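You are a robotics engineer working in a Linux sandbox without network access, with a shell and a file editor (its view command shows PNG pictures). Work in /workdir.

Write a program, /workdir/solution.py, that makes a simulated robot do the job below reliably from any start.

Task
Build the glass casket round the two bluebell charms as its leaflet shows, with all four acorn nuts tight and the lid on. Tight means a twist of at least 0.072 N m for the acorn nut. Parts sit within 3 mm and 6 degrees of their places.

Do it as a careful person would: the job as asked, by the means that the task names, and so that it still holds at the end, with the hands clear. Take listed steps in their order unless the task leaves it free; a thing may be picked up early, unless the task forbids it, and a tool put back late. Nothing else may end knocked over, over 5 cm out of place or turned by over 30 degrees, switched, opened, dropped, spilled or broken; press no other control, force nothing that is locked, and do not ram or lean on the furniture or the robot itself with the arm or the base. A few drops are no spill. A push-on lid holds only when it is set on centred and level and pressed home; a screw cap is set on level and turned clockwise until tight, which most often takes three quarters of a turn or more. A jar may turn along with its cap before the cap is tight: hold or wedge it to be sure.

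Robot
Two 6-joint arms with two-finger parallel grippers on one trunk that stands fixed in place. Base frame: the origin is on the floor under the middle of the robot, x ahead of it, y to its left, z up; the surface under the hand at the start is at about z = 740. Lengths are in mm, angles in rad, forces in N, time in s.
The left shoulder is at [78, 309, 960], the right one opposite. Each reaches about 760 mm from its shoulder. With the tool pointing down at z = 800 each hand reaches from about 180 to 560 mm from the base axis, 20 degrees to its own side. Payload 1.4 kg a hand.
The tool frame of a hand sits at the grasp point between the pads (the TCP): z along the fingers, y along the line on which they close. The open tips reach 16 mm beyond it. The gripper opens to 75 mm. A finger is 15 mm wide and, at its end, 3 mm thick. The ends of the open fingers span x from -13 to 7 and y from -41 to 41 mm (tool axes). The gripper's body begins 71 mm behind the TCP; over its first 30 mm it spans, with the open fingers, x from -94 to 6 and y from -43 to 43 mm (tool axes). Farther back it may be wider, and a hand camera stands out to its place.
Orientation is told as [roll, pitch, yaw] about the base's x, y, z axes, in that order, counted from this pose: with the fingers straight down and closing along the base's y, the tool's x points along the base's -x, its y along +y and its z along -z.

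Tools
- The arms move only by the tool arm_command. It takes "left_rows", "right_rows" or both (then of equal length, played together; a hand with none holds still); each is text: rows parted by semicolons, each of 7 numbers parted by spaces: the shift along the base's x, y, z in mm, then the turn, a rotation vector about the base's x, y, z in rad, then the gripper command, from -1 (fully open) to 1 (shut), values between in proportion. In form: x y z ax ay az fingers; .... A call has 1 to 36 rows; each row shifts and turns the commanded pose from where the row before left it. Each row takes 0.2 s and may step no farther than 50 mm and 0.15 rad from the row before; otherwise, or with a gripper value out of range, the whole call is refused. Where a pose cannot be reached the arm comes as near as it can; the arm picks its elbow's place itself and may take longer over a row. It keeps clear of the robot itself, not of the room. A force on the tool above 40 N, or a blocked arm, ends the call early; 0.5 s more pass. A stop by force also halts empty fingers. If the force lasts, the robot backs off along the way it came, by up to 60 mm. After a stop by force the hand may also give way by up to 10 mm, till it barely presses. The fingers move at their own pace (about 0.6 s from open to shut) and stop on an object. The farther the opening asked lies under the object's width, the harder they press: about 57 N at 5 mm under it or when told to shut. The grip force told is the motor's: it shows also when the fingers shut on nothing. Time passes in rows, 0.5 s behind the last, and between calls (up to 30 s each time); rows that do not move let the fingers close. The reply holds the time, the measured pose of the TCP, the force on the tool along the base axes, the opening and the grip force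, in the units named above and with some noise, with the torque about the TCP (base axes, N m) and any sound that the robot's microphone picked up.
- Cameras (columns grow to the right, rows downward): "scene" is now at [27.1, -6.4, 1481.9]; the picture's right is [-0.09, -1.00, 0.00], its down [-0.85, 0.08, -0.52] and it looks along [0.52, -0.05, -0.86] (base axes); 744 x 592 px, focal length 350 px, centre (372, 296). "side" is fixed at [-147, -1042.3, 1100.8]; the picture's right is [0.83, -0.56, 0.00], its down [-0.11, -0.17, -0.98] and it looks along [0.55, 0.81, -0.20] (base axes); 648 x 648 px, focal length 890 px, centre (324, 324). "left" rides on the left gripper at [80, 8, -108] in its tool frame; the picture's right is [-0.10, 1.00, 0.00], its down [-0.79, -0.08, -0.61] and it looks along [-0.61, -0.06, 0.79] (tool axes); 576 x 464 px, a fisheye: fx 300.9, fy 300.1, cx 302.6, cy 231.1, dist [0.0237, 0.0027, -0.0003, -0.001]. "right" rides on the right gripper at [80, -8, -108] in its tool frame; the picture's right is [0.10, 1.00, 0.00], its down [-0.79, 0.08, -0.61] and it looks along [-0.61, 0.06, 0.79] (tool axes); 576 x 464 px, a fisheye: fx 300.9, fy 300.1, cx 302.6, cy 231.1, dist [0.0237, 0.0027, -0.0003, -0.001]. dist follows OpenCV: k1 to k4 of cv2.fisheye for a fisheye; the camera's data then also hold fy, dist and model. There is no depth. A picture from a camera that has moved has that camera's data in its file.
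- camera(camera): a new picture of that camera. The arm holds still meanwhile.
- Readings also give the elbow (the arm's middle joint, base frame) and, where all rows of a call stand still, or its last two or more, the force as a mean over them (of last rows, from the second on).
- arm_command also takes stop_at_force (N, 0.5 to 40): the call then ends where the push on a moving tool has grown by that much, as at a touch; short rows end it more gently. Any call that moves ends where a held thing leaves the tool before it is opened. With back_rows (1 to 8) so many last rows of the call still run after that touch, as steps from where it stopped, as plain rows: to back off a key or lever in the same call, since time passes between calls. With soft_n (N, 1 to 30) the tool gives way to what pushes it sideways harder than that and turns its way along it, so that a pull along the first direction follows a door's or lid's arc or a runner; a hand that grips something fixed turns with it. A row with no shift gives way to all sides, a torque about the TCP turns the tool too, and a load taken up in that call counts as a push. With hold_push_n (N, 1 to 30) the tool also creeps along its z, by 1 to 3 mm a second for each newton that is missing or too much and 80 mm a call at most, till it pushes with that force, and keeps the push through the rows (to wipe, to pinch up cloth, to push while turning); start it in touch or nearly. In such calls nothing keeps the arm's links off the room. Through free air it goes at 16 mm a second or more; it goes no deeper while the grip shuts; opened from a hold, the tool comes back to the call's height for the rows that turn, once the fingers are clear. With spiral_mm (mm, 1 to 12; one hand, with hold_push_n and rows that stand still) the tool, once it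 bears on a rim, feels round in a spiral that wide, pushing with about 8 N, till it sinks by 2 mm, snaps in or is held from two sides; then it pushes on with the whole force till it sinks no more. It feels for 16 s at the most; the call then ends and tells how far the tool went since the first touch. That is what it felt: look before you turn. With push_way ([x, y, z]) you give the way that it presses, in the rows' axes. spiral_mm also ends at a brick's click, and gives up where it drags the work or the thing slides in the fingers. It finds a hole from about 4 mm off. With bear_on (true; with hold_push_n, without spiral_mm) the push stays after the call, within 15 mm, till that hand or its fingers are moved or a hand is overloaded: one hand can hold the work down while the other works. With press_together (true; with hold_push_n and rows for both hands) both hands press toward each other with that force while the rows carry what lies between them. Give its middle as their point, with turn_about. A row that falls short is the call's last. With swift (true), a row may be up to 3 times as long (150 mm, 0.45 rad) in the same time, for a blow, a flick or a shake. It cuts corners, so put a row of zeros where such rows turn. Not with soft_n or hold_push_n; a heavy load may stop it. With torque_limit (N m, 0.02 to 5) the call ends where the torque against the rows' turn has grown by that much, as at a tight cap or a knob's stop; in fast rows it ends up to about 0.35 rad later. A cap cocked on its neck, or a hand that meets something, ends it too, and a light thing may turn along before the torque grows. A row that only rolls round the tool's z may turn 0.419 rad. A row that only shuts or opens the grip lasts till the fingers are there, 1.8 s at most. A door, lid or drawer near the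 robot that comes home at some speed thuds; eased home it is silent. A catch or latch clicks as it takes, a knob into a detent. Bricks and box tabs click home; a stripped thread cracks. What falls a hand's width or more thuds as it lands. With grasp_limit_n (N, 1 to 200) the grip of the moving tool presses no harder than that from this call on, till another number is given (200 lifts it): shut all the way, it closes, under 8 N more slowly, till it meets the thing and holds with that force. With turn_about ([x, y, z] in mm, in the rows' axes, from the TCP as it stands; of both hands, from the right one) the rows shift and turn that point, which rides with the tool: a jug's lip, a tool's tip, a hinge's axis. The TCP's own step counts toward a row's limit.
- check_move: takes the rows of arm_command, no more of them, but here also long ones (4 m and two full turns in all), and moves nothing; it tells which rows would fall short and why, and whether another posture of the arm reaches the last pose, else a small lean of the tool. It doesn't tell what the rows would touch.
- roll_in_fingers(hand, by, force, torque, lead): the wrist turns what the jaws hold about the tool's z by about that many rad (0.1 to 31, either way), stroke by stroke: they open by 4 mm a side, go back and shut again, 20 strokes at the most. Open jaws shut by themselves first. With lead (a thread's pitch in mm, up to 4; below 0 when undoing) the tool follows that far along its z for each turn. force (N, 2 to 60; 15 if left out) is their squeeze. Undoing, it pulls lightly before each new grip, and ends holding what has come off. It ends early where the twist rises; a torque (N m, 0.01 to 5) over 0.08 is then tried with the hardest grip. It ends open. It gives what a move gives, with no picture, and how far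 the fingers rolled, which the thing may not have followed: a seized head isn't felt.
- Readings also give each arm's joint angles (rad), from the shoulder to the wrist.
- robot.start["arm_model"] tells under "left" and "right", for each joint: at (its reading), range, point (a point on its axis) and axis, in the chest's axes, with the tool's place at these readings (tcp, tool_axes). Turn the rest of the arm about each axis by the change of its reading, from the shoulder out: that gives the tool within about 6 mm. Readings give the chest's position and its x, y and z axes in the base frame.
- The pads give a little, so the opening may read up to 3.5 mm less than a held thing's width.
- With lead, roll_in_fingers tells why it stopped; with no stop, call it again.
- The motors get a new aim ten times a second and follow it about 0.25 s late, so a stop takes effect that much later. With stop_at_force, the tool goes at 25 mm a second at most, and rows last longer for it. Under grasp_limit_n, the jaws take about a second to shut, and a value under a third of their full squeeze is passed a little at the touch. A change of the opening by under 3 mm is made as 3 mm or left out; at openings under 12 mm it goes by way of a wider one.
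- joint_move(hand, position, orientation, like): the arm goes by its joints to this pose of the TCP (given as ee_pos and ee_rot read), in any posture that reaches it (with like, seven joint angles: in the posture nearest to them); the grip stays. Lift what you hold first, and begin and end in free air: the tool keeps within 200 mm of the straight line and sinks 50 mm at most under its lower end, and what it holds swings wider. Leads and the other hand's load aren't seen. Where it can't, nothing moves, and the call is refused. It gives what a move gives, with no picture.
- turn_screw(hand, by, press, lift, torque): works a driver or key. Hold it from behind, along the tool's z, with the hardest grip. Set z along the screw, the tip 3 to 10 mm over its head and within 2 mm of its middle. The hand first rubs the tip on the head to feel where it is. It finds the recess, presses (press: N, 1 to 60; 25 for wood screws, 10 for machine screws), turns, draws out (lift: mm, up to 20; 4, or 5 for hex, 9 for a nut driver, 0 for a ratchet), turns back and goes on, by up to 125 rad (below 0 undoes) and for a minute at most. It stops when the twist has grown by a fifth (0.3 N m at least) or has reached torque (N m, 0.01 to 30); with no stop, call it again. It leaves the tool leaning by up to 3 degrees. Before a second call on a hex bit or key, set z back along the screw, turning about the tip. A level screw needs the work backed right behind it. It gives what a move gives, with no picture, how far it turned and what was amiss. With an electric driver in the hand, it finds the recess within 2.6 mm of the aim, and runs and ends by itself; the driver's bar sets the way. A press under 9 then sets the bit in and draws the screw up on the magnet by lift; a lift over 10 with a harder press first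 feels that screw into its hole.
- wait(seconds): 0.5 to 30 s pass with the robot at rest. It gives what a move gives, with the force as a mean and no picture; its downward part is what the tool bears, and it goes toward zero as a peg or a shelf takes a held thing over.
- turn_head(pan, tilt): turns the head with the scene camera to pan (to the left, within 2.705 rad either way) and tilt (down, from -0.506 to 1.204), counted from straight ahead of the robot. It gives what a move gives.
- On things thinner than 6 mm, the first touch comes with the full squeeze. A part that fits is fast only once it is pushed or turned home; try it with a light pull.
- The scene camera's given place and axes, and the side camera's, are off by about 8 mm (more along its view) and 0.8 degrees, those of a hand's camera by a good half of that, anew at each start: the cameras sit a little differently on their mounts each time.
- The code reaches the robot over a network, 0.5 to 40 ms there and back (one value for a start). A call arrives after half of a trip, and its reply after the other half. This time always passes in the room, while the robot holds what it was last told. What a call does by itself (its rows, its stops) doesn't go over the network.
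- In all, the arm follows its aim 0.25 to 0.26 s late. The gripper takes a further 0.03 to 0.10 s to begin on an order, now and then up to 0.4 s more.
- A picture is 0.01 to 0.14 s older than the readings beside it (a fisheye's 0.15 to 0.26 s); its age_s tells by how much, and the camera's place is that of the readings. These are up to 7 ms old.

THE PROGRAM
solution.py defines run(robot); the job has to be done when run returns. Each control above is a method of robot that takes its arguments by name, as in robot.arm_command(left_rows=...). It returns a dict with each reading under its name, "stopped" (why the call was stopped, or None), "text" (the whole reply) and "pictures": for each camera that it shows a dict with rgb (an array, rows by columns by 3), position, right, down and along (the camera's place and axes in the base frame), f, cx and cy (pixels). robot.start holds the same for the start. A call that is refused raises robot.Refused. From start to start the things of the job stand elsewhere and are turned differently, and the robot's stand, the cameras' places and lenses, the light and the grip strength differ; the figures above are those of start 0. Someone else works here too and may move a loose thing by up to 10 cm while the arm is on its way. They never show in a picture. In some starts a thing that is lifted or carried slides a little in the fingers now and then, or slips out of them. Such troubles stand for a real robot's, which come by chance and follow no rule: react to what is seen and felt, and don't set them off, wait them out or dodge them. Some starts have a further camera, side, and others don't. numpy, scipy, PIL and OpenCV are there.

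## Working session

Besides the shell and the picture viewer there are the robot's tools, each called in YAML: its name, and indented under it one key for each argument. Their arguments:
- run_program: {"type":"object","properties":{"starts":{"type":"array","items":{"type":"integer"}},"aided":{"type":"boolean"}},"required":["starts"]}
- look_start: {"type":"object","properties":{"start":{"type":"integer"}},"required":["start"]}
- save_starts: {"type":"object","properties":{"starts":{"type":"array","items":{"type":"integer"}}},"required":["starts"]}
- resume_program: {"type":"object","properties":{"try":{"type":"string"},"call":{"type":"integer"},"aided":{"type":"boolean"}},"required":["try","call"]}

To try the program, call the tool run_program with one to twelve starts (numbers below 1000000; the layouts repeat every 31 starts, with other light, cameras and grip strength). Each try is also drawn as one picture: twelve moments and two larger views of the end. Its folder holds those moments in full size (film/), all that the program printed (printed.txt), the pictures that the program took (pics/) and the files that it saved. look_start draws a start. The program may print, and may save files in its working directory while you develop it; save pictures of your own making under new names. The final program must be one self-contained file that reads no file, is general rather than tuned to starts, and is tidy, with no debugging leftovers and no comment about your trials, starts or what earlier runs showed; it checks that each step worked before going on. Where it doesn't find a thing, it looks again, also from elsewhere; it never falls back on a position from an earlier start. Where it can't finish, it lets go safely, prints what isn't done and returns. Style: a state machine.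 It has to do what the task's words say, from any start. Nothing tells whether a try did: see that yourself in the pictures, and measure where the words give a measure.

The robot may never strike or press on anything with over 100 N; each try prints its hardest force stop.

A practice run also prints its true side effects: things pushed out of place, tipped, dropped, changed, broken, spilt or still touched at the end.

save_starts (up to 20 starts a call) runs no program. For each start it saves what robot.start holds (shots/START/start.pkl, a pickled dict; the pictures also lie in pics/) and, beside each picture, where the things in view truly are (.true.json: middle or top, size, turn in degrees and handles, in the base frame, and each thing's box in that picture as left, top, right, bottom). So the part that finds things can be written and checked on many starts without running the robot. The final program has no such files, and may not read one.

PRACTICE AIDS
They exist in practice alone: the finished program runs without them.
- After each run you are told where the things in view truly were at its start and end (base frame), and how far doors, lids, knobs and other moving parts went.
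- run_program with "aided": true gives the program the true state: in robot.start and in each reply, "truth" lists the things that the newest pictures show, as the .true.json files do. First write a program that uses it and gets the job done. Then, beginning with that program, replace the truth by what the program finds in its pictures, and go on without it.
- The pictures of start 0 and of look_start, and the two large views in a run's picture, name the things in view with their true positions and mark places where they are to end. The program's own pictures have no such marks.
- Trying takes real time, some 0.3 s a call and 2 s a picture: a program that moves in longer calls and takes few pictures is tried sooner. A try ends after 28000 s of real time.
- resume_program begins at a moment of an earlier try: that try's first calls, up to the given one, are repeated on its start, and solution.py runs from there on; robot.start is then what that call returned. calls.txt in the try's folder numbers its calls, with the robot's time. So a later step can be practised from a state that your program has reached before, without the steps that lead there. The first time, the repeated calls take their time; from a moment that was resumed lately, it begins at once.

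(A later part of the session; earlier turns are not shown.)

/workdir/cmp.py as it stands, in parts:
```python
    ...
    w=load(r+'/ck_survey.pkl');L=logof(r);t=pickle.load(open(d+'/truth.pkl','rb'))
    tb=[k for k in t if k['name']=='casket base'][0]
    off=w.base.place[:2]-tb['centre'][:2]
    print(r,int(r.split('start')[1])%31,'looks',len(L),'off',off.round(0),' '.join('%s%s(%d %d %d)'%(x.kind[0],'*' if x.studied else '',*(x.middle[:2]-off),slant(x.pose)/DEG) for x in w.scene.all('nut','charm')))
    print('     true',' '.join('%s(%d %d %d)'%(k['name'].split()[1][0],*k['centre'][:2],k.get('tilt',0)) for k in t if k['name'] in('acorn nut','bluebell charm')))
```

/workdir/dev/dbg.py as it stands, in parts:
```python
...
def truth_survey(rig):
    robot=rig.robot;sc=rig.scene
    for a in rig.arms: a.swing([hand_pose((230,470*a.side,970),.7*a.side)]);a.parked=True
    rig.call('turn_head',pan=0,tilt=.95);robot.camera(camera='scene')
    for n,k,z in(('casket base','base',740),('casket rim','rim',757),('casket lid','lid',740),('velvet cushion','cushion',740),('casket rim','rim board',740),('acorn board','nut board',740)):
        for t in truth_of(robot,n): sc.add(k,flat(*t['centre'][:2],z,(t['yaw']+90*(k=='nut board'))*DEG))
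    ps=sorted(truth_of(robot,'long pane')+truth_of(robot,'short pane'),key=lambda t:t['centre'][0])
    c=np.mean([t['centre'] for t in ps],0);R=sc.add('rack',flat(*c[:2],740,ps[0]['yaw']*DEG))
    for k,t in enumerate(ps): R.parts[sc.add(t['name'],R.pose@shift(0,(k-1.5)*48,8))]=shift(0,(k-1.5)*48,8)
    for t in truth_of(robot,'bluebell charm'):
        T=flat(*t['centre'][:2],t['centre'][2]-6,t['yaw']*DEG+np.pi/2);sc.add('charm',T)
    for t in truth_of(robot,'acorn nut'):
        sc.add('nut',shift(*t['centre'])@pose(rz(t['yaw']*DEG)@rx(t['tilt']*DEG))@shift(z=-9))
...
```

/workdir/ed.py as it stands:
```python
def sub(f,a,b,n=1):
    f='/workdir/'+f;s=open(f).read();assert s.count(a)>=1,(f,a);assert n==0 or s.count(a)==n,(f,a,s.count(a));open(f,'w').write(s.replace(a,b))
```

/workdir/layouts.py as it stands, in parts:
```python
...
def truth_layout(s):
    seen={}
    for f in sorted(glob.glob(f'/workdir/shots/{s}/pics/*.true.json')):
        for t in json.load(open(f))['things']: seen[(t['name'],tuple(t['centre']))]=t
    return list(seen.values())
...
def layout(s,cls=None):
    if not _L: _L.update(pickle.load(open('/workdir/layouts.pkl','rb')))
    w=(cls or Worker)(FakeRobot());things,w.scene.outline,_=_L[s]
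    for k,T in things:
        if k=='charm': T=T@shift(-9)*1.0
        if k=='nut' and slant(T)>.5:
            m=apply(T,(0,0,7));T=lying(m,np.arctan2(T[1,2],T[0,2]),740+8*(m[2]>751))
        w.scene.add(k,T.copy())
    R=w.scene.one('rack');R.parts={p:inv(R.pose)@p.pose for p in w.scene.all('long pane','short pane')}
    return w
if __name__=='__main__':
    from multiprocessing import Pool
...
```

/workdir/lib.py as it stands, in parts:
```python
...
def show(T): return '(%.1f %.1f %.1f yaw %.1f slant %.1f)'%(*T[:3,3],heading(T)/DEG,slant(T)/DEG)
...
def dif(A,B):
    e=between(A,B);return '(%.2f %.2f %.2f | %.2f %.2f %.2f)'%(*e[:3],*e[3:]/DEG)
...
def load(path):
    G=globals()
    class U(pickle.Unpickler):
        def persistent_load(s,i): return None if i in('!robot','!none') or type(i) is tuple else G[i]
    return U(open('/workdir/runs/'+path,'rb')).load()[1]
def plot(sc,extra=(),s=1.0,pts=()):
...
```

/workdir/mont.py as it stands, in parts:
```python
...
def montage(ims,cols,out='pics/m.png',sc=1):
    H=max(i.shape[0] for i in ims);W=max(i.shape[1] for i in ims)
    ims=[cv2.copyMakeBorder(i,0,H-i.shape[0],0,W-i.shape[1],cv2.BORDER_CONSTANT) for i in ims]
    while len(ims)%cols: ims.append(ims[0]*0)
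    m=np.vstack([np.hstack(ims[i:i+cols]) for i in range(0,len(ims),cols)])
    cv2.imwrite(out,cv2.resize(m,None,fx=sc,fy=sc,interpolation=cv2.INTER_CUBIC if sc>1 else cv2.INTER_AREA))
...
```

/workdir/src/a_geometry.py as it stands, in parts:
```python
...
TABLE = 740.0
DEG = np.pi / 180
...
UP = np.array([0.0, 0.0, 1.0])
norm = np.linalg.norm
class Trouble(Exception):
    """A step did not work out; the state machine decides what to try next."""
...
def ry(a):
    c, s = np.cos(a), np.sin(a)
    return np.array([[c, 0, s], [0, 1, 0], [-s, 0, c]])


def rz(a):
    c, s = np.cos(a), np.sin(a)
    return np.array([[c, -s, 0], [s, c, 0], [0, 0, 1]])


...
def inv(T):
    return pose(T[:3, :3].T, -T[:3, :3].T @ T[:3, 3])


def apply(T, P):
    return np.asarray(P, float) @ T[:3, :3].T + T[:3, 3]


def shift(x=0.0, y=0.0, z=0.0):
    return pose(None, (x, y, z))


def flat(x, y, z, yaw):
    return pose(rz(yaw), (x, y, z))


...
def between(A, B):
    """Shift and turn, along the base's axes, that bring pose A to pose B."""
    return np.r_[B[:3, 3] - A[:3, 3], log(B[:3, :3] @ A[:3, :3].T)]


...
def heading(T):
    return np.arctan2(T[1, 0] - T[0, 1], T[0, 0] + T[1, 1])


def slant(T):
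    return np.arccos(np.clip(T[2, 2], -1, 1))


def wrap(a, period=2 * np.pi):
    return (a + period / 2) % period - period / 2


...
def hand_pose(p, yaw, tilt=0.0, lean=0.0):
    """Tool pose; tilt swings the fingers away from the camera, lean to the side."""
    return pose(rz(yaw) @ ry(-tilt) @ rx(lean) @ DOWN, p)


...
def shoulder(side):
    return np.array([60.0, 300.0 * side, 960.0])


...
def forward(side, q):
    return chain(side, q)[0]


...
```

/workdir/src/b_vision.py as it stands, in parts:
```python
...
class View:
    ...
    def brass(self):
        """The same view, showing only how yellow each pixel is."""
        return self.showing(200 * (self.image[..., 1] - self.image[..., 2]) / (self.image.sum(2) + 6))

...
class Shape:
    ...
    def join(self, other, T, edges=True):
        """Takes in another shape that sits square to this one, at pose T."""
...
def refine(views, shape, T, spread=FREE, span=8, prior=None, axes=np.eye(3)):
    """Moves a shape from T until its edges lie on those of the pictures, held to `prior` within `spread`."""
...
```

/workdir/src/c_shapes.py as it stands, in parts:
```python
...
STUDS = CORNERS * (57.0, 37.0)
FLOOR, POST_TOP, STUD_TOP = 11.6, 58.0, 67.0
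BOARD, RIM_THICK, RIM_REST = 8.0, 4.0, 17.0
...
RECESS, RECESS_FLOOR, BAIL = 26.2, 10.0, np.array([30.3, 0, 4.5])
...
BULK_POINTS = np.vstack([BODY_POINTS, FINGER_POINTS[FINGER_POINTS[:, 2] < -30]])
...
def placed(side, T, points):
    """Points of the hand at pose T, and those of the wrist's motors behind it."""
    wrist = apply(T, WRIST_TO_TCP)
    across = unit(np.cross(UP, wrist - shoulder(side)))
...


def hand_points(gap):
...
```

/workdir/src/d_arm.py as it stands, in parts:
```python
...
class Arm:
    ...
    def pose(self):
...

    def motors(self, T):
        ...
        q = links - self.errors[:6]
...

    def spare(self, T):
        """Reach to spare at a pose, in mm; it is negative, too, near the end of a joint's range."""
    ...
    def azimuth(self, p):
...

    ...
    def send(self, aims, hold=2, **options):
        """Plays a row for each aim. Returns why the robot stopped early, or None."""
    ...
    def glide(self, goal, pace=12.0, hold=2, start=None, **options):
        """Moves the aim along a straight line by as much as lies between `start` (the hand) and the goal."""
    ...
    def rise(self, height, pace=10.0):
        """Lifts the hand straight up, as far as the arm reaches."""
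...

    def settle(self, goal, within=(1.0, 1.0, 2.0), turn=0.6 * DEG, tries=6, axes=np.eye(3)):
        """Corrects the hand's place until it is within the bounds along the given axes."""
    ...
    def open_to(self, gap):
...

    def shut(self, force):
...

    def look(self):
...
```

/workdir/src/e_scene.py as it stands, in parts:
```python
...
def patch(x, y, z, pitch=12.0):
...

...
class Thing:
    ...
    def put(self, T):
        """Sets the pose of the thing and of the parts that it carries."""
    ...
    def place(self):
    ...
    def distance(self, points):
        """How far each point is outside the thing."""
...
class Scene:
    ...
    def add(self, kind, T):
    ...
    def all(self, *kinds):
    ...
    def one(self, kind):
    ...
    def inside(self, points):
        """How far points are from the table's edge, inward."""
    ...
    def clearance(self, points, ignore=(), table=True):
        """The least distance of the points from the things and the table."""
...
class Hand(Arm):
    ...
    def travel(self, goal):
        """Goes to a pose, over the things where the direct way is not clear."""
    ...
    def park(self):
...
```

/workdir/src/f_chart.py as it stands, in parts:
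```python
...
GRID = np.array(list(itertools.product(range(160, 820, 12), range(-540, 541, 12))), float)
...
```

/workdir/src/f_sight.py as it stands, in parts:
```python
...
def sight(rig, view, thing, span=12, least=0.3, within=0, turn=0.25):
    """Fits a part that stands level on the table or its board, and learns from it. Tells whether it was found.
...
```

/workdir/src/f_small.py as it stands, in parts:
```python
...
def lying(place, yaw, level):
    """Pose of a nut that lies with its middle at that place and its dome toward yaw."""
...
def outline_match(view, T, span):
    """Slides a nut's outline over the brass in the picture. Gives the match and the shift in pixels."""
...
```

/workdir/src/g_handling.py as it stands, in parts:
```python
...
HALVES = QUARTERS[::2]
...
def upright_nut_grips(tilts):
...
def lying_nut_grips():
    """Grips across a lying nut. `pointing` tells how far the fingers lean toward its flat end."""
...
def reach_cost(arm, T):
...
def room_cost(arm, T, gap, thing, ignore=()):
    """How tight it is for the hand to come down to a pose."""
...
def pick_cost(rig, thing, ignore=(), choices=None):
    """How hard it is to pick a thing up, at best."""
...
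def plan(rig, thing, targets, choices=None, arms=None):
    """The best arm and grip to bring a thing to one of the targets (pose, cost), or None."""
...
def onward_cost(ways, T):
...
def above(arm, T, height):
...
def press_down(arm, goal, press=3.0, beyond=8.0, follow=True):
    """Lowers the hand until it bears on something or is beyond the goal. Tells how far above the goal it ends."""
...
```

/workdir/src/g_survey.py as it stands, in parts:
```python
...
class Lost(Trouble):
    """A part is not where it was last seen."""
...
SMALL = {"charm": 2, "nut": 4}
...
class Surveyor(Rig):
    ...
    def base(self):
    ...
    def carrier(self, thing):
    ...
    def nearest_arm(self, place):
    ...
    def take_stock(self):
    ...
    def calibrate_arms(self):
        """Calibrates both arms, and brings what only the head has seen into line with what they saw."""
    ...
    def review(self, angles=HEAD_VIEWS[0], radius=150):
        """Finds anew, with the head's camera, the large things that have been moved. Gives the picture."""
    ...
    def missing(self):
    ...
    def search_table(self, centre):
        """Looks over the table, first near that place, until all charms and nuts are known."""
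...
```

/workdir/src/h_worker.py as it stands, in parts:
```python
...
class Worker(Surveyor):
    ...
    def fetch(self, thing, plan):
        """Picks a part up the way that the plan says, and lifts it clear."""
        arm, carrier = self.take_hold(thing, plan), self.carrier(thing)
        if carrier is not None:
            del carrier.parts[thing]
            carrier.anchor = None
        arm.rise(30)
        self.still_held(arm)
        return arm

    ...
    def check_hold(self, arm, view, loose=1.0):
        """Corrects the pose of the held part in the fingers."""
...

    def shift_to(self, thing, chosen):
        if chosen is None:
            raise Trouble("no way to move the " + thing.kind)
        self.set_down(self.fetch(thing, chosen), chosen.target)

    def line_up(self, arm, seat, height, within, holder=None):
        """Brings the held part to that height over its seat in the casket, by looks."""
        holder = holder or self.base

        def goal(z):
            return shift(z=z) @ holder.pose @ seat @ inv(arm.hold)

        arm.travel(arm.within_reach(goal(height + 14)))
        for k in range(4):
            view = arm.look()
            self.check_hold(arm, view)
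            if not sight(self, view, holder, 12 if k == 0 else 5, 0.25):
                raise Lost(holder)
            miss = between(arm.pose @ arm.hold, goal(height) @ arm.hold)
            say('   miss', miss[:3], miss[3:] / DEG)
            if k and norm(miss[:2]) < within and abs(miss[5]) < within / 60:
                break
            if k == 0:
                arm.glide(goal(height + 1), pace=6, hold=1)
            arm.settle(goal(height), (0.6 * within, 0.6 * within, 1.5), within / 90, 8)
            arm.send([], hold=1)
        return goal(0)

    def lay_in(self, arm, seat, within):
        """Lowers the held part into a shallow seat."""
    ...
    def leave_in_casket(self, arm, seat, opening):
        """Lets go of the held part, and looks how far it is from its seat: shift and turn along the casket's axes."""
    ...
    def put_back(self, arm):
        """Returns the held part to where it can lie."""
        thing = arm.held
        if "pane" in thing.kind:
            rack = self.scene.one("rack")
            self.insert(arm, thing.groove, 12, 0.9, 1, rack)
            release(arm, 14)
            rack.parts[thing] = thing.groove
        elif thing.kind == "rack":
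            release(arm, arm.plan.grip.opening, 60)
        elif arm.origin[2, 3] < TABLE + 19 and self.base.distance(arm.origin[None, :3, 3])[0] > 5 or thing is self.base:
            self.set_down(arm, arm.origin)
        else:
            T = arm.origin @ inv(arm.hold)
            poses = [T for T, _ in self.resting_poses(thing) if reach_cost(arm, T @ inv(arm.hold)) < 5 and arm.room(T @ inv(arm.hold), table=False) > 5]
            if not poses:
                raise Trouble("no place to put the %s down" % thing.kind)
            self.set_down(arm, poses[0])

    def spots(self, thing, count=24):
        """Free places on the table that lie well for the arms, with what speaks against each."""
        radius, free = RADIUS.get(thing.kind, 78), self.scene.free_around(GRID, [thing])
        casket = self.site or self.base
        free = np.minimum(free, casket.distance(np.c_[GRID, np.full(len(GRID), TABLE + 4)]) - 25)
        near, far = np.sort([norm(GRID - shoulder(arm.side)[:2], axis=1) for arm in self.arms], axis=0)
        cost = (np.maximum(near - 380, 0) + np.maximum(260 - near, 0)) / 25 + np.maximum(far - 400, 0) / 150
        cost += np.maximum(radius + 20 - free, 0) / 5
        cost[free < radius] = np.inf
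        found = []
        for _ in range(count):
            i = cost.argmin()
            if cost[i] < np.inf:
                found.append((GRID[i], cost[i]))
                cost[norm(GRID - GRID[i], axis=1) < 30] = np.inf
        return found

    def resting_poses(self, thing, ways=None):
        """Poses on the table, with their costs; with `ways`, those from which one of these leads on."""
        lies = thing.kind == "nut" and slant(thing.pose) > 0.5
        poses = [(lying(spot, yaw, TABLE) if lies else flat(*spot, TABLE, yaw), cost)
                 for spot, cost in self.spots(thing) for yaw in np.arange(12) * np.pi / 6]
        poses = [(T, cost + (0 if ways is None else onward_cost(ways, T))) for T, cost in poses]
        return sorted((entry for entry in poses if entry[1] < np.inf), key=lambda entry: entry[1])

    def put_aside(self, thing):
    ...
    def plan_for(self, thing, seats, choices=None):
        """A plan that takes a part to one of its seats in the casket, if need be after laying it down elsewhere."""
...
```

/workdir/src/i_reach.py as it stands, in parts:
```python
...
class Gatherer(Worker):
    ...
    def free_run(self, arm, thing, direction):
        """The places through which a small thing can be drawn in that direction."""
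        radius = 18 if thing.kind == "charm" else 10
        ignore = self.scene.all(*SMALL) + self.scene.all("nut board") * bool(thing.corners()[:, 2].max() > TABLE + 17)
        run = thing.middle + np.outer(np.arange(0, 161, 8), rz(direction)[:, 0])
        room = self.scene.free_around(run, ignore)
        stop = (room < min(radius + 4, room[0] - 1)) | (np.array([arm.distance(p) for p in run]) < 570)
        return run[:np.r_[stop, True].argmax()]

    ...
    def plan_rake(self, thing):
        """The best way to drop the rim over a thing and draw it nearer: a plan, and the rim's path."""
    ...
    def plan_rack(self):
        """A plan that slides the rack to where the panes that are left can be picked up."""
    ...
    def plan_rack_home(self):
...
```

View /workdir/start0/pics/000_scene.png

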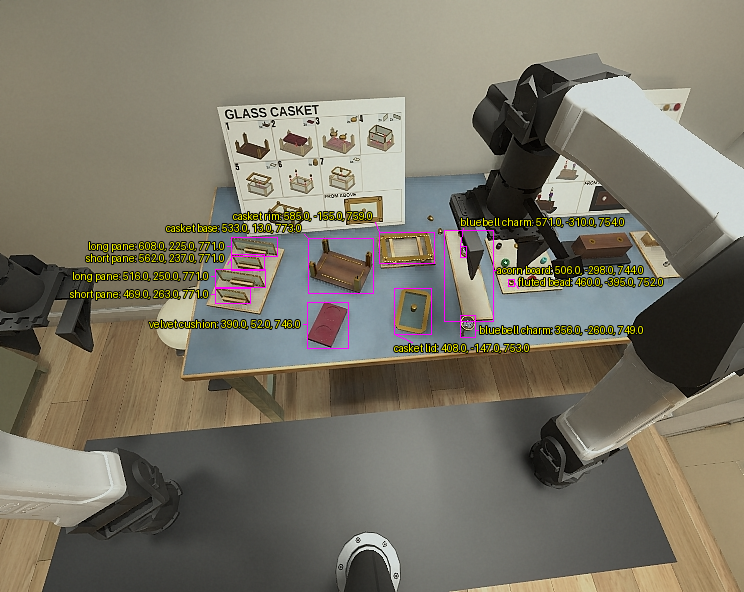

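```bash
cd /workdir; cat > src/j_nuts.py <<'E'


# ---------------------------------------------------------------- the acorn nuts

NUT_SEAT, THREAD, LEAD = POST_TOP + RIM_THICK, 4.4, 0.7
NUT_GRIPS = upright_nut_grips([0])
SPINNING_GRIP, TIGHTENING_GRIP, TIGHT = 11, 40, 0.13


def stood_up(grip, spots):
    """Poses in which a lying nut, held with this grip, can be let go to stand: upright, or so nearly that it rights itself."""
    for lean in np.arange(0, 21, 5) * DEG:
        T = pose(ry(lean * np.sign(grip.pose[0, 2])), (0, 0, 6.2 * np.sin(lean)))
        if apply(T @ grip.pose, BULK_POINTS)[:, 2].min() > 9:
            for (spot, cost), yaw in itertools.product(spots, np.arange(18) * np.pi / 9):
                yield flat(*spot, TABLE, yaw) @ T, cost + 20 * lean


class Fastener(Gatherer):
    """Stands the nuts up, starts them on their studs, runs them down and tightens them."""

    def stud_place(self, stud):
        return apply(self.base.pose, (*stud, NUT_SEAT))

    def stud_arm(self, stud):
        return self.nearest_arm(self.stud_place(stud))

    def on_stud(self, stud, yaw, height=0.0):
        """Pose of a hand that holds a nut that high over the rim."""
        return flat(*self.stud_place(stud) + height * UP, yaw) @ NUT_GRIPS[0].pose

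    def stroke_range(self, arm, stud):
        """The hand's yaws, in clockwise order, through the longest stroke that it can make round a stud."""
        yaws = arm.azimuth(self.stud_place(stud)) + np.arange(120, -121, -7.5) * DEG
        fine = [min(arm.spare(self.on_stud(stud, yaw, z)) for z in (-7, 25)) > 10 for yaw in yaws]
        runs = [[yaw for yaw, _ in run] for good, run in itertools.groupby(zip(yaws, fine), lambda entry: entry[1]) if good]
        if max(map(len, runs), default=0) < 6:
            raise Trouble("a stud is out of reach")
        return max(runs, key=len)

    def uprighting(self, nut, arms):
        """A plan that stands a lying nut where one of the arms can take it from straight above."""
        ways = [(0, arm, grip) for arm in arms for grip in NUT_GRIPS[::2]]
        spots = [(spot, cost + onward_cost(ways, flat(*spot, TABLE, 0))) for spot, cost in self.spots(nut, 12, arms)]
        choices = [grip for grip in lying_nut_grips() if abs(grip.skew) < 0.01 and grip.pointing > 0.4]
        return plan(self, nut, lambda grip: stood_up(grip, spots), choices)

    def plan_nut(self, nut, stud):
        """A plan that takes a nut upright to a stud, after standing it up and bringing it near as needed."""
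        arm = self.stud_arm(stud)
        start = self.on_stud(stud, self.stroke_range(arm, stud)[0])
        for k in range(7):
            if not nut.studied:
                self.study(nut)
            if slant(nut.pose) < 0.5:
                chosen = plan(self, nut, lambda grip: [(start @ inv(grip.pose), 0)], NUT_GRIPS, [arm])
                if chosen is not None and chosen.cost < 25 + 5 * k:
                    return chosen
                staging = None
            else:
                staging = self.uprighting(nut, [arm]) or self.uprighting(nut, self.arms)
            staging = staging or plan(self, nut, self.resting_poses(nut, arms=[arm])) or plan(self, nut, self.resting_poses(nut))
            if staging is None:
                self.free(nut)
            else:
                self.shift_to(nut, staging)
        raise Trouble("a nut does not come to stand within reach")

    def turn(self, arm, stud, yaws, height, **options):
        return arm.send([forward(arm.side, arm.motors(self.on_stud(stud, yaw, height))) for yaw in yaws], **options)

    def twist_felt(self, arm):
        return self.reply[arm.name + "_wrist_torque"][2]

    def start_nut(self, arm, stud):
        """Sets the held nut on its stud and gives it the first stroke. Lets go only where it is seen to sit on the stud."""
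        nut, yaws = arm.held, self.stroke_range(arm, stud)
        for _ in range(3):
            seat = inv(self.base.pose) @ self.on_stud(stud, yaws[0]) @ arm.hold
            seat[:3, 3] = (*stud, NUT_SEAT)
            goal = self.line_up(arm, seat, THREAD + 3.5, 0.5)
            self.base.anchor = None
            say('   on stud', press_down(arm, shift(z=THREAD) @ goal, 0, beyond=2), dif(goal, arm.pose))
            self.turn(arm, stud, yaws, THREAD - 7)
            view = arm.look()
            self.check_hold(arm, view)
            if not sight(self, view, self.base, 12, 0.25):
                raise Lost(self.base)
            miss = (arm.pose @ arm.hold)[:3, 3] - self.stud_place(stud)
            say('   started', miss, self.twist_felt(arm) if 0 else '')
            if norm(miss[:2]) < 2.2 and miss[2] < THREAD + 2.5:
                nut.turned, arm.held = yaws[0] - yaws[-1], None
                self.base.parts[nut] = flat(*stud, NUT_SEAT, 0)
                self.lift_off(arm, stud, yaws[-1])
                return
            arm.rise(20, 6)
        raise Trouble("a nut does not go on its stud")

    def lift_off(self, arm, stud, yaw):
        arm.grip = 1 - NUT_GRIPS[0].opening / 37.5
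        self.turn(arm, stud, [yaw], 0, hold=3)
        self.turn(arm, stud, [yaw], 25, hold=0)

    def nut_height(self, arm, nut):
        """Looks how far a nut on its stud stands above the rim."""
        view, self.base.anchor = arm.look(), None
        before = self.base.pose
        if not sight(self, view, self.base, 12, 0.25) and not sight(self, view, self.base, within=60, turn=0.8):
            raise Lost(self.base)
        heights = np.arange(-1.5, 7, 0.5)
        matches = [outline_match(view.brass(), shift(z=z) @ nut.pose, 2)[0] for z in heights]
        fit = refine([view.brass()], nut.shape, shift(z=heights[np.argmax(matches)]) @ nut.pose, (0.2, 0.2, 2, 0.002, 0.002, 0.002), 3)
        say('   nut height', round(max(matches), 2), heights[np.argmax(matches)], fit.score, (fit.pose[:3, 3] - nut.place), 'base', dif(before, self.base.pose), 'turned', nut.turned / DEG)
        return fit.pose[2, 3] - nut.place[2]

    def regrip(self, arm, nut, stud, yaw, force):
        """From just above a nut on its stud, looks, comes down and shuts the hand on it."""
        self.nut_height(arm, nut)
        height = max(THREAD - LEAD * nut.turned / (2 * np.pi), 0) * 0.5 + 1
        arm.glide(self.on_stud(stud, yaw, height + 2), hold=1)
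        arm.settle(self.on_stud(stud, yaw, height), (1.5, 1.5, 1.2), 1.0 * DEG, 3)
        if not 9 < arm.shut(force) < 16:
            self.lift_off(arm, stud, yaw)
            raise Lost(nut, "is not on its stud")
        return height

    def run_down(self, nut, stud):
        """Spins a started nut down to the rim, with a grip that slips before the casket would turn along."""
        arm = self.stud_arm(stud)
        arm.grip = 1 - NUT_GRIPS[0].opening / 37.5
        while nut.turned < 2 * np.pi * THREAD / LEAD:
            yaws = self.stroke_range(arm, stud)
            arm.travel(self.on_stud(stud, yaws[0], 25))
            height = self.regrip(arm, nut, stud, yaws[0], SPINNING_GRIP)
            self.turn(arm, stud, yaws, height - 7)
            say('   stroke', self.twist_felt(arm), arm.gap, arm.force)
            nut.turned += yaws[0] - yaws[-1]
            self.lift_off(arm, stud, yaws[-1])

    def plan_steadying(self, arm, stud):
        """A short stroke, and a pose in which the other hand's shut fingers bear on the rim well away from it."""
        helper, yaws, rim, least, chosen = self.other(arm), self.stroke_range(arm, stud), self.scene.one("rim"), np.inf, None
        strokes = [yaws[i:i + 9] for i in range(0, max(len(yaws) - 8, 1), 2)]
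        swept = [np.vstack([apply(self.on_stud(stud, yaw, z), hand_points(26)[::3]) for yaw in stroke[::2] for z in (0, 25)])
                 for stroke in strokes]
        bars = [(x, y) for x in (-25, 0, 25) for y in (-37.5, 37.5)] + [(x, y) for x in (-57.5, 57.5) for y in (-8, 8)]
        for (x, y), yaw, lean in itertools.product(bars, np.arange(24) * np.pi / 12, np.arange(-50, 51, 10) * DEG):
            T = hand_pose((0, 0, 0), heading(self.base.pose) + yaw, 0, lean)
            tips = apply(T, [(1, side, 16.5) for side in (-2.5, 2.5)])
            T[:3, 3] = self.stud_place((x, y)) - tips[tips[:, 2].argmin()]
            across = abs(np.cos(yaw) if abs(y) > 30 else np.sin(yaw))
            cost = reach_cost(helper, T) + 5 * across + max(120 - norm(stud - (x, y)), 0) / 4
            cost += room_cost(helper, T, 0, rim) if cost < least else 0
            for stroke, points in zip(strokes, swept) if cost < least else ():
                apart = norm(points[:, None] - placed(helper.side, T, hand_points(0)[::3]), axis=2).min()
                if apart > 40 and cost + max(110 - apart, 0) / 3 < least:
                    least, chosen = cost + max(110 - apart, 0) / 3, (stroke, inv(self.base.pose) @ T)
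                    info = (x, y, round(yaw / DEG), round(lean / DEG), round(apart), round(least))
        if chosen is None:
            raise Trouble("no way to steady the casket")
        say('   steady', info)
        return chosen

    def tighten(self, nut, stud):
        """Turns a nut in small steps until it is felt to be tight, while the other hand holds the casket down."""
        arm = self.stud_arm(stud)
        helper, (yaws, bearing) = self.other(arm), self.plan_steadying(arm, stud)
        arm.grip, helper.grip = 1 - NUT_GRIPS[0].opening / 37.5, 1.0
        arm.travel(self.on_stud(stud, yaws[0], 25))
        arm.busy = helper.busy = True
        helper.travel(above(helper, self.base.pose @ bearing, 40))
        if not sight(self, helper.look(), self.base, 12, 0.25):
            say('   helper sees no base')
        helper.settle(shift(z=10) @ self.base.pose @ bearing, (1.5, 1.5, 3), 1.5 * DEG, 4)
        self.base.anchor = None
        miss = press_down(helper, self.base.pose @ bearing, 3, beyond=4)
        say('   helper', miss, dif(self.base.pose @ bearing, helper.pose), helper.force)
        if abs(miss) > 3.5:
            raise Trouble("the %s hand misses the rim" % helper.name)
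        for _ in range(40):
            height, felt = self.regrip(arm, nut, stud, yaws[0], TIGHTENING_GRIP), []
            for yaw in yaws:
                self.turn(arm, stud, [yaw], height - 5)
                felt.append(self.twist_felt(arm))
                if len(felt) > 2 and min(felt[-2:]) > TIGHT:
                    break
            say('   felt', felt, arm.gap)
            self.lift_off(arm, stud, yaw)
            if min(felt[-2:]) > TIGHT:
                helper.rise(40)
                arm.busy = helper.busy = False
                return
            self.turn(arm, stud, yaws[::-1], 25)
        raise Trouble("a nut does not get tight")
E
cat > src/k_builder.py <<'E'


# ---------------------------------------------------------------- the job

CUSHION_SEATS = [flat(0, 0, FLOOR, turn) for turn in HALVES]
SLOTS = {"long pane": [flat(0, y, FLOOR, 0) for y in (37, -37)], "short pane": [flat(x, 0, FLOOR, np.pi / 2) for x in (57, -57)]}
RIM_SEATS = [flat(0, 0, POST_TOP, turn) for turn in HALVES]
LID_SEATS = [flat(0, 0, POST_TOP, turn) for turn in HALVES]
FOOTPRINT = np.array(patch(65, 45, 4, 16))
SETBACKS = 6


class Builder(Fastener):
    """The states. Each does one piece of the job, checks it, and names the state that follows."""

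    def __init__(self, robot):
        super().__init__(robot)
        self.seated, self.nuts, self.tight, self.rack_home = [], {}, set(), None

    def unseated(self, *kinds):
        return [thing for thing in self.scene.all(*kinds) if thing not in self.seated]

    def survey(self):
        self.take_stock()
        self.calibrate_arms()
        self.rack_home = self.scene.one("rack").pose
        return "find_parts"

    def find_parts(self):
        if self.missing():
            self.search_table((self.scene.all("nut board") + [self.base])[0].place)
        return "place_base"

    def choose_site(self):
        """A place for the casket where an upright hand reaches each stud, and the panes' and the rim's arms reach well."""
        loose, rack = self.scene.all("cushion", "lid", *SMALL), self.scene.one("rack")
        pane_arm, rim_arm = self.nearest_arm(rack.place), self.nearest_arm(self.scene.one("rim").place)
        sites, marks = [], np.c_[np.vstack([STUDS, (0, 37), (0, -37), (57, 0), (-57, 0)]), np.zeros(8)]
        for x, y, yaw in itertools.product(range(280, 471, 10), range(-160, 161, 10), np.arange(12) * np.pi / 12):
            T = flat(x, y, TABLE, yaw)
            points = apply(T, marks)[:, :2]
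            studs = np.min([norm(points[:4] - shoulder(side)[:2], axis=1) for side in (1, -1)], axis=0)
            slots = norm(points[4:] - shoulder(pane_arm.side)[:2], axis=1)
            over = np.r_[studs - 415, (slots - 450) * 0.6, (rim_arm.distance((x, y)) - 470) * 0.6, 285 - points[:4, 0]]
            if studs.max() < 462:
                sites.append(((np.maximum(over, 0) ** 2).sum() / 150, T))
        chosen, least = None, np.inf
        for cost, T in sorted(sites, key=lambda site: site[0]):
            if cost >= least:
                break
            points = apply(T, FOOTPRINT)
            edge = self.scene.inside(points).min()
            room = self.scene.clearance(points, [self.base, *loose], table=False)
            if min(edge, room) > 4:
                cost += max(20 - edge, 0) / 2 + max(25 - room, 0) / 3 + max(60 - rack.distance(points).min(), 0) / 6
                cost += sum(4 for thing in loose if thing.distance(points).min() < 20)
                chosen, least = (T, cost) if cost < least else (chosen, least)
        if chosen is None:
            raise Trouble("no room to build the casket")
        say('site', show(chosen), least)
        return Thing("base", chosen)

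    def place_base(self):
        self.site = self.site or self.choose_site()
        miss = between(self.base.pose, self.site.pose)
        if norm(miss[:2]) < 10 and abs(wrap(miss[5], np.pi)) < 0.12:
            self.site = None
            return "fit_cushion"
        points = apply(self.site.pose, FOOTPRINT)
        in_the_way = [thing for thing in self.scene.all("cushion", "lid", *SMALL) if thing.distance(points).min() < 20]
        if in_the_way:
            self.put_aside(in_the_way[0])
            return "place_base"
        chosen = plan(self, self.base, [(self.site.pose @ pose(rz(turn)), 0) for turn in HALVES])
        if chosen is None:
            self.free(self.base)
            return "place_base"
        self.shift_to(self.base, chosen)
        self.look_again(chosen.arm, self.base)
        return "place_base"

    def seat_of(self, chosen):
        return inv(self.base.pose) @ chosen.target

    def leave(self, arm, seat, opening, within):
        """Lets go of a part in the casket; it counts as seated if it is seen within those bounds of its seat."""
        thing = arm.held
        miss = self.leave_in_casket(arm, seat, opening)
        if (np.array([norm(miss[:2]), abs(miss[2]), norm(miss[3:5]) / DEG, abs(miss[5]) / DEG]) > within).any():
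            self.base.parts[thing] = inv(self.base.pose) @ thing.pose
            raise Trouble("the %s is not in its place" % thing.kind)
        self.seated.append(thing)

    def fit_cushion(self):
        for cushion in self.unseated("cushion"):
            chosen = self.plan_for(cushion, CUSHION_SEATS)
            seat, arm = self.seat_of(chosen), self.fetch(cushion, chosen)
            self.lay_in(arm, seat, 0.6)
            self.leave(arm, seat, 66, (2, 2, 3, 3))
        return "fit_charms"

    def fit_charms(self):
        """Both bails point the same way, across the casket."""
        charms = self.unseated("charm")
        if not charms:
            return "fit_panes"
        seats = [flat(x, -0.7 * way, FLOOR + RECESS_FLOOR, way * np.pi / 2) for x in (RECESS, -RECESS) for way in (1, -1)]
        for other in self.scene.all("charm"):
            taken = self.base.parts.get(other)
            if other in self.seated:
                seats = [seat for seat in seats if seat[0, 3] * taken[0, 3] < 0 < seat[1, 0] * taken[1, 0]]
        charm = min(charms, key=lambda charm: (charm not in self.base.parts, pick_cost(self, charm)))
        chosen = self.plan_for(charm, seats)
        seat, arm = self.seat_of(chosen), self.fetch(charm, chosen)
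        self.lay_in(arm, seat, 0.7)
        self.leave(arm, seat, 40, (2.4, 2.4, 5, 4.5))
        return "fit_charms"

    def fit_panes(self):
        rack, panes = self.scene.one("rack"), self.unseated(*SLOTS)
        if not panes:
            return "return_rack"
        taken = [self.base.parts[pane][:3, 3] for pane in self.scene.all(*SLOTS) if pane in self.seated]
        plans = [(plan(self, pane, [(self.base.pose @ slot @ pose(rz(turn)), 0) for slot in SLOTS[pane.kind] for turn in HALVES
                                    if all(norm(slot[:3, 3] - place) > 5 for place in taken)]), pane)
                 for pane in [pane for pane in panes if pane in self.base.parts] or panes]
        chosen, pane = min(plans, key=lambda entry: np.inf if entry[0] is None else entry[0].cost)
        if chosen is None or chosen.cost > 30 and pane in rack.parts:
            sliding = self.plan_rack() if pane in rack.parts else None
            if sliding is not None or chosen is None:
                self.slide_rack(sliding)
                return "fit_panes"
        seat, arm = self.seat_of(chosen), self.fetch(pane, chosen)
        self.insert(arm, seat, POST_TOP - FLOOR, 0.5)
        self.leave(arm, seat, 12, (2.5, 2.5, 4, 4))
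        return "fit_panes"

    def return_rack(self):
        away = between(self.rack_home, self.scene.one("rack").pose)
        chosen = self.plan_rack_home() if norm(away[:2]) > 38 or abs(away[5]) > 22 * DEG else None
        if chosen is None:
            return "gather_nuts"
        self.slide_rack(chosen)
        return "return_rack"

    def gather_nuts(self):
        """Brings far nuts near while the rim is still there to rake with."""
        for nut in self.unseated("nut") if self.unseated("rim") else ():
            if pick_cost(self, nut) > 12:
                if not nut.studied:
                    self.study(nut)
                chosen = self.uprighting(nut, self.arms) or plan(self, nut, self.resting_poses(nut))
                if chosen is None or chosen.cost > 40:
                    self.free(nut)
                else:
                    self.shift_to(nut, chosen)
                    self.study(nut)
                return "gather_nuts"
        return "fit_rim"

    def fit_rim(self):
        for rim in self.unseated("rim"):
            chosen = self.plan_for(rim, RIM_SEATS)
            seat, arm = self.seat_of(chosen), self.fetch(rim, chosen)
            self.insert(arm, seat, STUD_TOP - POST_TOP, 0.6)
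            self.leave(arm, seat, 24, (2, 2, 2.5, 2))
        return "fit_nuts"

    def fit_nuts(self):
        for k, nut in self.nuts.items():
            self.run_down(nut, STUDS[k])
        free = [k for k in range(4) if k not in self.nuts]
        if not free:
            return "tighten_nuts"
        k, nut = min(itertools.product(free, self.unseated("nut")),
                     key=lambda pair: self.stud_arm(STUDS[pair[0]]).distance(pair[1].middle))
        self.start_nut(self.fetch(nut, self.plan_nut(nut, STUDS[k])), STUDS[k])
        self.nuts[k] = nut
        self.seated.append(nut)
        return "fit_nuts"

    def tighten_nuts(self):
        for k in (0, 2, 1, 3):
            if self.nuts[k] not in self.tight:
                self.tighten(self.nuts[k], STUDS[k])
                self.tight.add(self.nuts[k])
        return "fit_lid"

    def fit_lid(self):
        for lid in self.unseated("lid"):
            chosen = self.plan_for(lid, LID_SEATS)
            seat, arm = self.seat_of(chosen), self.fetch(lid, chosen)
            goal = self.line_up(arm, seat, 9, 0.5)
            say('lid', press_down(arm, goal, 3), dif(goal, arm.pose), arm.force)
            say('lid', press_down(arm, goal, 15, follow=False), dif(goal, arm.pose), arm.force)
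            self.leave(arm, seat, 34, (2, 8, 3, 3))
        return "finish"

    def finish(self):
        for arm in self.arms:
            arm.grip = -1.0
            arm.park()
        return None

    def recover(self, state, trouble):
        """Gets the hands free and clear, finds what was lost, and names the state to go on with."""
        for arm in self.arms:
            if arm.busy or arm.room(arm.pose) < 10:
                if arm.held is None and arm.gap > 3:
                    arm.open_to(max(arm.gap, 26))
                arm.rise(40)
            arm.busy = False
        for arm in self.arms:
            if arm.held is not None:
                self.put_back(arm)
        lost = getattr(trouble, "thing", None)
        if lost is not None and lost.kind in SMALL and lost in self.scene.things:
            self.scene.things.remove(lost)
            self.base.parts.pop(lost, None)
            self.nuts = {k: nut for k, nut in self.nuts.items() if nut is not lost}
            self.search_table(lost.middle)
        elif lost is not None:
            self.review(radius=250)
        return "fit_nuts" if state == "tighten_nuts" else state

    def undone(self):
        lacking = [thing.kind for thing in self.unseated("cushion", "charm", *SLOTS, "rim", "nut", "lid")]
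        return "not in place: %s; nuts tight: %d of 4" % (", ".join(lacking) or "all", len(self.tight))
E
python3 - <<'E'
from ed import sub
f='src/h_worker.py'
sub(f,"""    def spots(self, thing, count=24):""","""    def spots(self, thing, count=24, arms=None):""")
sub(f,"""        near, far = np.sort([norm(GRID - shoulder(arm.side)[:2], axis=1) for arm in self.arms], axis=0)
""","""        near = np.min([norm(GRID - shoulder(arm.side)[:2], axis=1) for arm in arms or self.arms], axis=0)
        far = np.max([norm(GRID - shoulder(arm.side)[:2], axis=1) for arm in self.arms], axis=0)
""")
sub(f,"def resting_poses(self, thing, ways=None):","def resting_poses(self, thing, ways=None, arms=None):")
sub(f,"for spot, cost in self.spots(thing) for yaw","for spot, cost in self.spots(thing, arms=arms) for yaw")
sub(f,"            T = arm.origin @ inv(arm.hold)\n","")
sub(f,"""            del carrier.parts[thing]
            carrier.anchor = None
""","""            seat, carrier.anchor = carrier.parts.pop(thing), None
            if carrier.kind == "rack":
                thing.groove = seat
""")
sub(f,"""    def shift_to(self, thing, chosen):""","""    def look_again(self, arm, thing):
        \"\"\"Finds a large part that the hand has just let go of.\"\"\"
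        arm.send([], hold=1)
        view = arm.look()
        if not sight(self, view, thing, 25) and not sight(self, view, thing, within=60, turn=0.5):
            raise Lost(thing)

    def shift_to(self, thing, chosen):""")
sub('src/i_reach.py',"""        arm.send([], hold=1)
        if not sight(self, arm.look(), rack, 25):
            raise Lost(rack)
""","""        self.look_again(arm, rack)
""")
E
cat > dry.py <<'E'
from layouts import *
import lib,builtins
OUT=[]
def note(*a): OUT.append(' '.join(str(x) for x in a))
class Dry(Builder):
    def study(s,t,kinds=()): t.studied=True
    def take_hold(s,t,p):
        a=p.arm;a.held,a.hold,a.plan,a.origin=t,inv(p.grip.pose),p,t.pose
        note('%s:%s t%d c%d'%(t.kind.replace(' pane','P'),a.name[0],p.grip.tilt/DEG,p.cost));return a
    def fetch(s,t,p):
        a=s.take_hold(t,p);c=s.carrier(t)
        if c: del c.parts[t]
        return a
    def set_down(s,a,T):
        t=a.held;a.held=None
        if t.kind=='nut' and slant(T)<.5: T=flat(*T[:2,3],TABLE,0);note('up')
        t.put(T);t.studied=False;note('>(%d %d)'%tuple(T[:2,3]))
    def look_again(s,a,t): pass
    def lay_in(s,*a): pass
    def insert(s,*a): pass
    def leave(s,a,seat,*x):
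        t=a.held;a.held=None;s.base.parts[t]=seat;s.base.put(s.base.pose);s.seated.append(t);note('|')
    def start_nut(s,a,stud):
        t=a.held;a.held=None;s.base.parts[t]=flat(*stud,NUT_SEAT,0);s.base.put(s.base.pose);note('n%d|'%len(s.stroke_range(a,stud)))
    def run_down(s,*a): pass
    def tighten(s,n,stud): s.plan_steadying(s.stud_arm(stud),stud)
    def fit_lid(s):
        l=s.scene.one('lid');s.fetch(l,s.plan_for(l,LID_SEATS));return None
    def slide_rack(s,p):
        if p is None: raise Trouble('no rack plan')
        r=s.scene.one('rack');note('RACK c%d'%p.cost,np.round(between(r.pose,p.target)[[0,1,5]]*(1,1,57)));r.put(p.target)
    def rake(s,t):
        p,r=s.plan_rake(t)
        if p is None: raise Trouble('no rake')
        note('RAKE',t.kind,'c%d'%p.cost);m=shift(*(r[1]-t.middle))@t.pose
        if t.kind=='charm': m=flat(*m[:2,3],TABLE,heading(m))
        t.put(m)
def say(*a):
    if a[0] in('site','   steady'): note(*[round(x,1) if isinstance(x,float) else x for x in a])
lib.say=say
def dry(n,stop=None):
    OUT.clear();w=layout(n,Dry);w.rack_home=w.scene.one('rack').pose;t0=time.time()
    for k,c in SMALL.items():
        while len(w.scene.all(k))<c:
            t=w.scene.add(k,lying((0,0),0,740) if k=='nut' else np.eye(4));sp=[p for p,_ in w.spots(t,60,[w.right]) if p[1]<-150][0];t.put(shift(*sp)@(t.pose if k=='nut' else shift(z=740)))
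    st='place_base';k=0
    try:
        while st and st!=stop and k<70: st=getattr(w,st)();k+=1
        if k>=70: note('LOOP',st)
    except Trouble as e: note('TROUBLE',st,e)
    return w,'%d [%ds] '%(n,time.time()-t0)+' '.join(OUT)
if __name__=='__main__':
    from multiprocessing import Pool
    def f(n): return dry(n,os.environ.get('STOP'))[1]
    for r in Pool(2).imap(f,map(int,sys.argv[1:])): print(r,flush=True)
E
export OMP_NUM_THREADS=1; timeout 550 python3 dry.py 0 3
```

```text
(no output)
```

```bash
cd /workdir; export OMP_NUM_THREADS=1; cat > t5.py <<'E'
from dry import *
import cProfile,pstats,signal
def h(*a): raise KeyboardInterrupt
signal.signal(signal.SIGALRM,h);signal.alarm(int(sys.argv[2]))
pr=cProfile.Profile();pr.enable()
try: print(dry(int(sys.argv[1]))[1])
except KeyboardInterrupt: print(' '.join(OUT));import traceback;print(traceback.format_exc()[-1500:])
pr.disable();pstats.Stats(pr).sort_stats('cumtime').print_stats(22)
E
python3 t5.py 3 100 | cut -c1-400 | grep -v '^$'
```

```text
site (370.0 10.0 740.0 yaw 90.0 slant 0.0) 10.2 lid:r t0 c5 >(460 -144) cushion:r t25 c9 >(376 -408) base:l t14 c2 >(370 10) cushion:r t5 c0 | charm:r t45 c17 | charm:r t45 c21 >(364 -408) charm:r t0 c6 | longP:l t0 c0 | longP:l t0 c0 | shortP:l t0 c0 | shortP:l t5 c0 | rim:r t0 c5 | nut:r t-25 c8 up >(352 -132) nut:r t0 c10 n33| nut:r t-25 c17 up >(352 -132) nut:r t0 c4 n31| nut:r t20 c4 up >(352
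Traceback (most recent call last):
  File "/workdir/t5.py", line 6, in <module>
    try: print(dry(int(sys.argv[1]))[1])
               ~~~^^^^^^^^^^^^^^^^^^
  File "/workdir/dry.py", line 48, in dry
    while st and st!=stop and k<70: st=getattr(w,st)();k+=1
                                       ~~~~~~~~~~~~~^^
  File "/workdir/src/k_builder.py", line 185, in tighten_nuts
    self.tighten(self.nuts[k], STUDS[k])
    ~~~~~~~~~~~~^^^^^^^^^^^^^^^^^^^^^^^^
  File "/workdir/dry.py", line 26, in tighten
    def tighten(s,n,stud): s.plan_steadying(s.stud_arm(stud),stud)
                           ~~~~~~~~~~~~~~~~^^^^^^^^^^^^^^^^^^^^^^^
  File "/workdir/src/j_nuts.py", line 155, in plan_steadying
    apart = norm(points[:, None] - placed(helper.side, T, hand_points(0)[::3]), axis=2).min()
            ~~~~^^^^^^^^^^^^^^^^^^^^^^^^^^^^^^^^^^^^^^^^^^^^^^^^^^^^^^^^^^^^^^^^^^^^^^^
  File "/workdir/t5.py", line 3, in h
    def h(*a): raise KeyboardInterrupt
               ^^^^^^^^^^^^^^^^^^^^^^^
KeyboardInterrupt
         6670408 function calls (6639421 primitive calls) in 100.030 seconds
   Ordered by: cumulative time
   List reduced from 446 to 22 due to restriction <22>
   ncalls  tottime  percall  cumtime  percall filename:lineno(function)
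        1    0.000    0.000  100.007  100.007 /workdir/src/k_builder.py:182(tighten_nuts)
        1    0.000    0.000   91.677   91.677 /workdir/dry.py:26(tighten)
        1    0.000    0.000   91.677   91.677 /workdir/src/j_nuts.py:140(plan_steadying)
   636202   46.103    0.000   46.103    0.000 {method 'reduce' of 'numpy.ufunc' objects}
65705/34744    0.023    0.000    5.862    0.000 {built-in method builtins.min}
     5353    1.466    0.000    5.325    0.001 /workdir/src/e_scene.py:122(clearance)
     1308    0.016    0.000    5.258    0.004 /workdir/src/g_handling.py:86(room_cost)
     5232    0.034    0.000    4.851    0.001 /workdir/src/g_handling.py:90(<genexpr>)
       31    0.043    0.001    4.141    0.134 /workdir/src/g_handling.py:105(plan)
        5    0.000    0.000    2.549    0.510 /workdir/src/k_builder.py:169(fit_nuts)
        4    0.001    0.000    2.521    0.630 /workdir/src/j_nuts.py:48(plan_nut)
        4    0.001    0.000    2.397    0.599 /workdir/src/k_builder.py:63(place_base)
        3    0.000    0.000    2.294    0.765 /workdir/src/k_builder.py:102(fit_charms)
        4    0.001    0.000    2.233    0.558 /workdir/src/h_worker.py:237(plan_for)
    25240    0.024    0.000    2.054    0.000 /workdir/src/g_handling.py:81(reach_cost)
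    25834    0.243    0.000    2.028    0.000 /workdir/src/d_arm.py:55(spare)
     4711    0.159    0.000    1.629    0.000 /workdir/src/c_shapes.py:170(placed)
   278619    0.151    0.000    1.473    0.000 {method 'min' of 'numpy.ndarray' objects}
    25836    0.720    0.000    1.472    0.000 /workdir/src/a_geometry.py:149(inverse)
        1    0.166    0.166    1.457    1.457 /workdir/src/k_builder.py:34(choose_site)
    10026    0.440    0.000    1.455    0.000 /workdir/src/e_scene.py:86(distance)
```

```bash
cd /workdir; cat > t6.py <<'E'
from layouts import *
own={'casket base','velvet cushion','bluebell charm','long pane','short pane','casket rim','casket lid','acorn nut','acorn board'}
ims=[]
for s in range(31):
    w=layout(s);t=truth_layout(s)
    for f in glob.glob('/workdir/runs/03*_start*/truth.pkl'):
        if int(f.split('start')[1].split('/')[0])%31==s: t+=pickle.load(open(f,'rb'))
    pts=[x['centre'] for x in t if x['name'] not in own]
    a=plot(w.scene,s=.4,pts=pts);cv2.putText(a,str(s),(5,22),0,.7,(0,0,255),2);ims.append(a[30:290,:470])
montage(ims[:16],4,sc=1)
E
python3 t6.py
```

```text
(no output)
```

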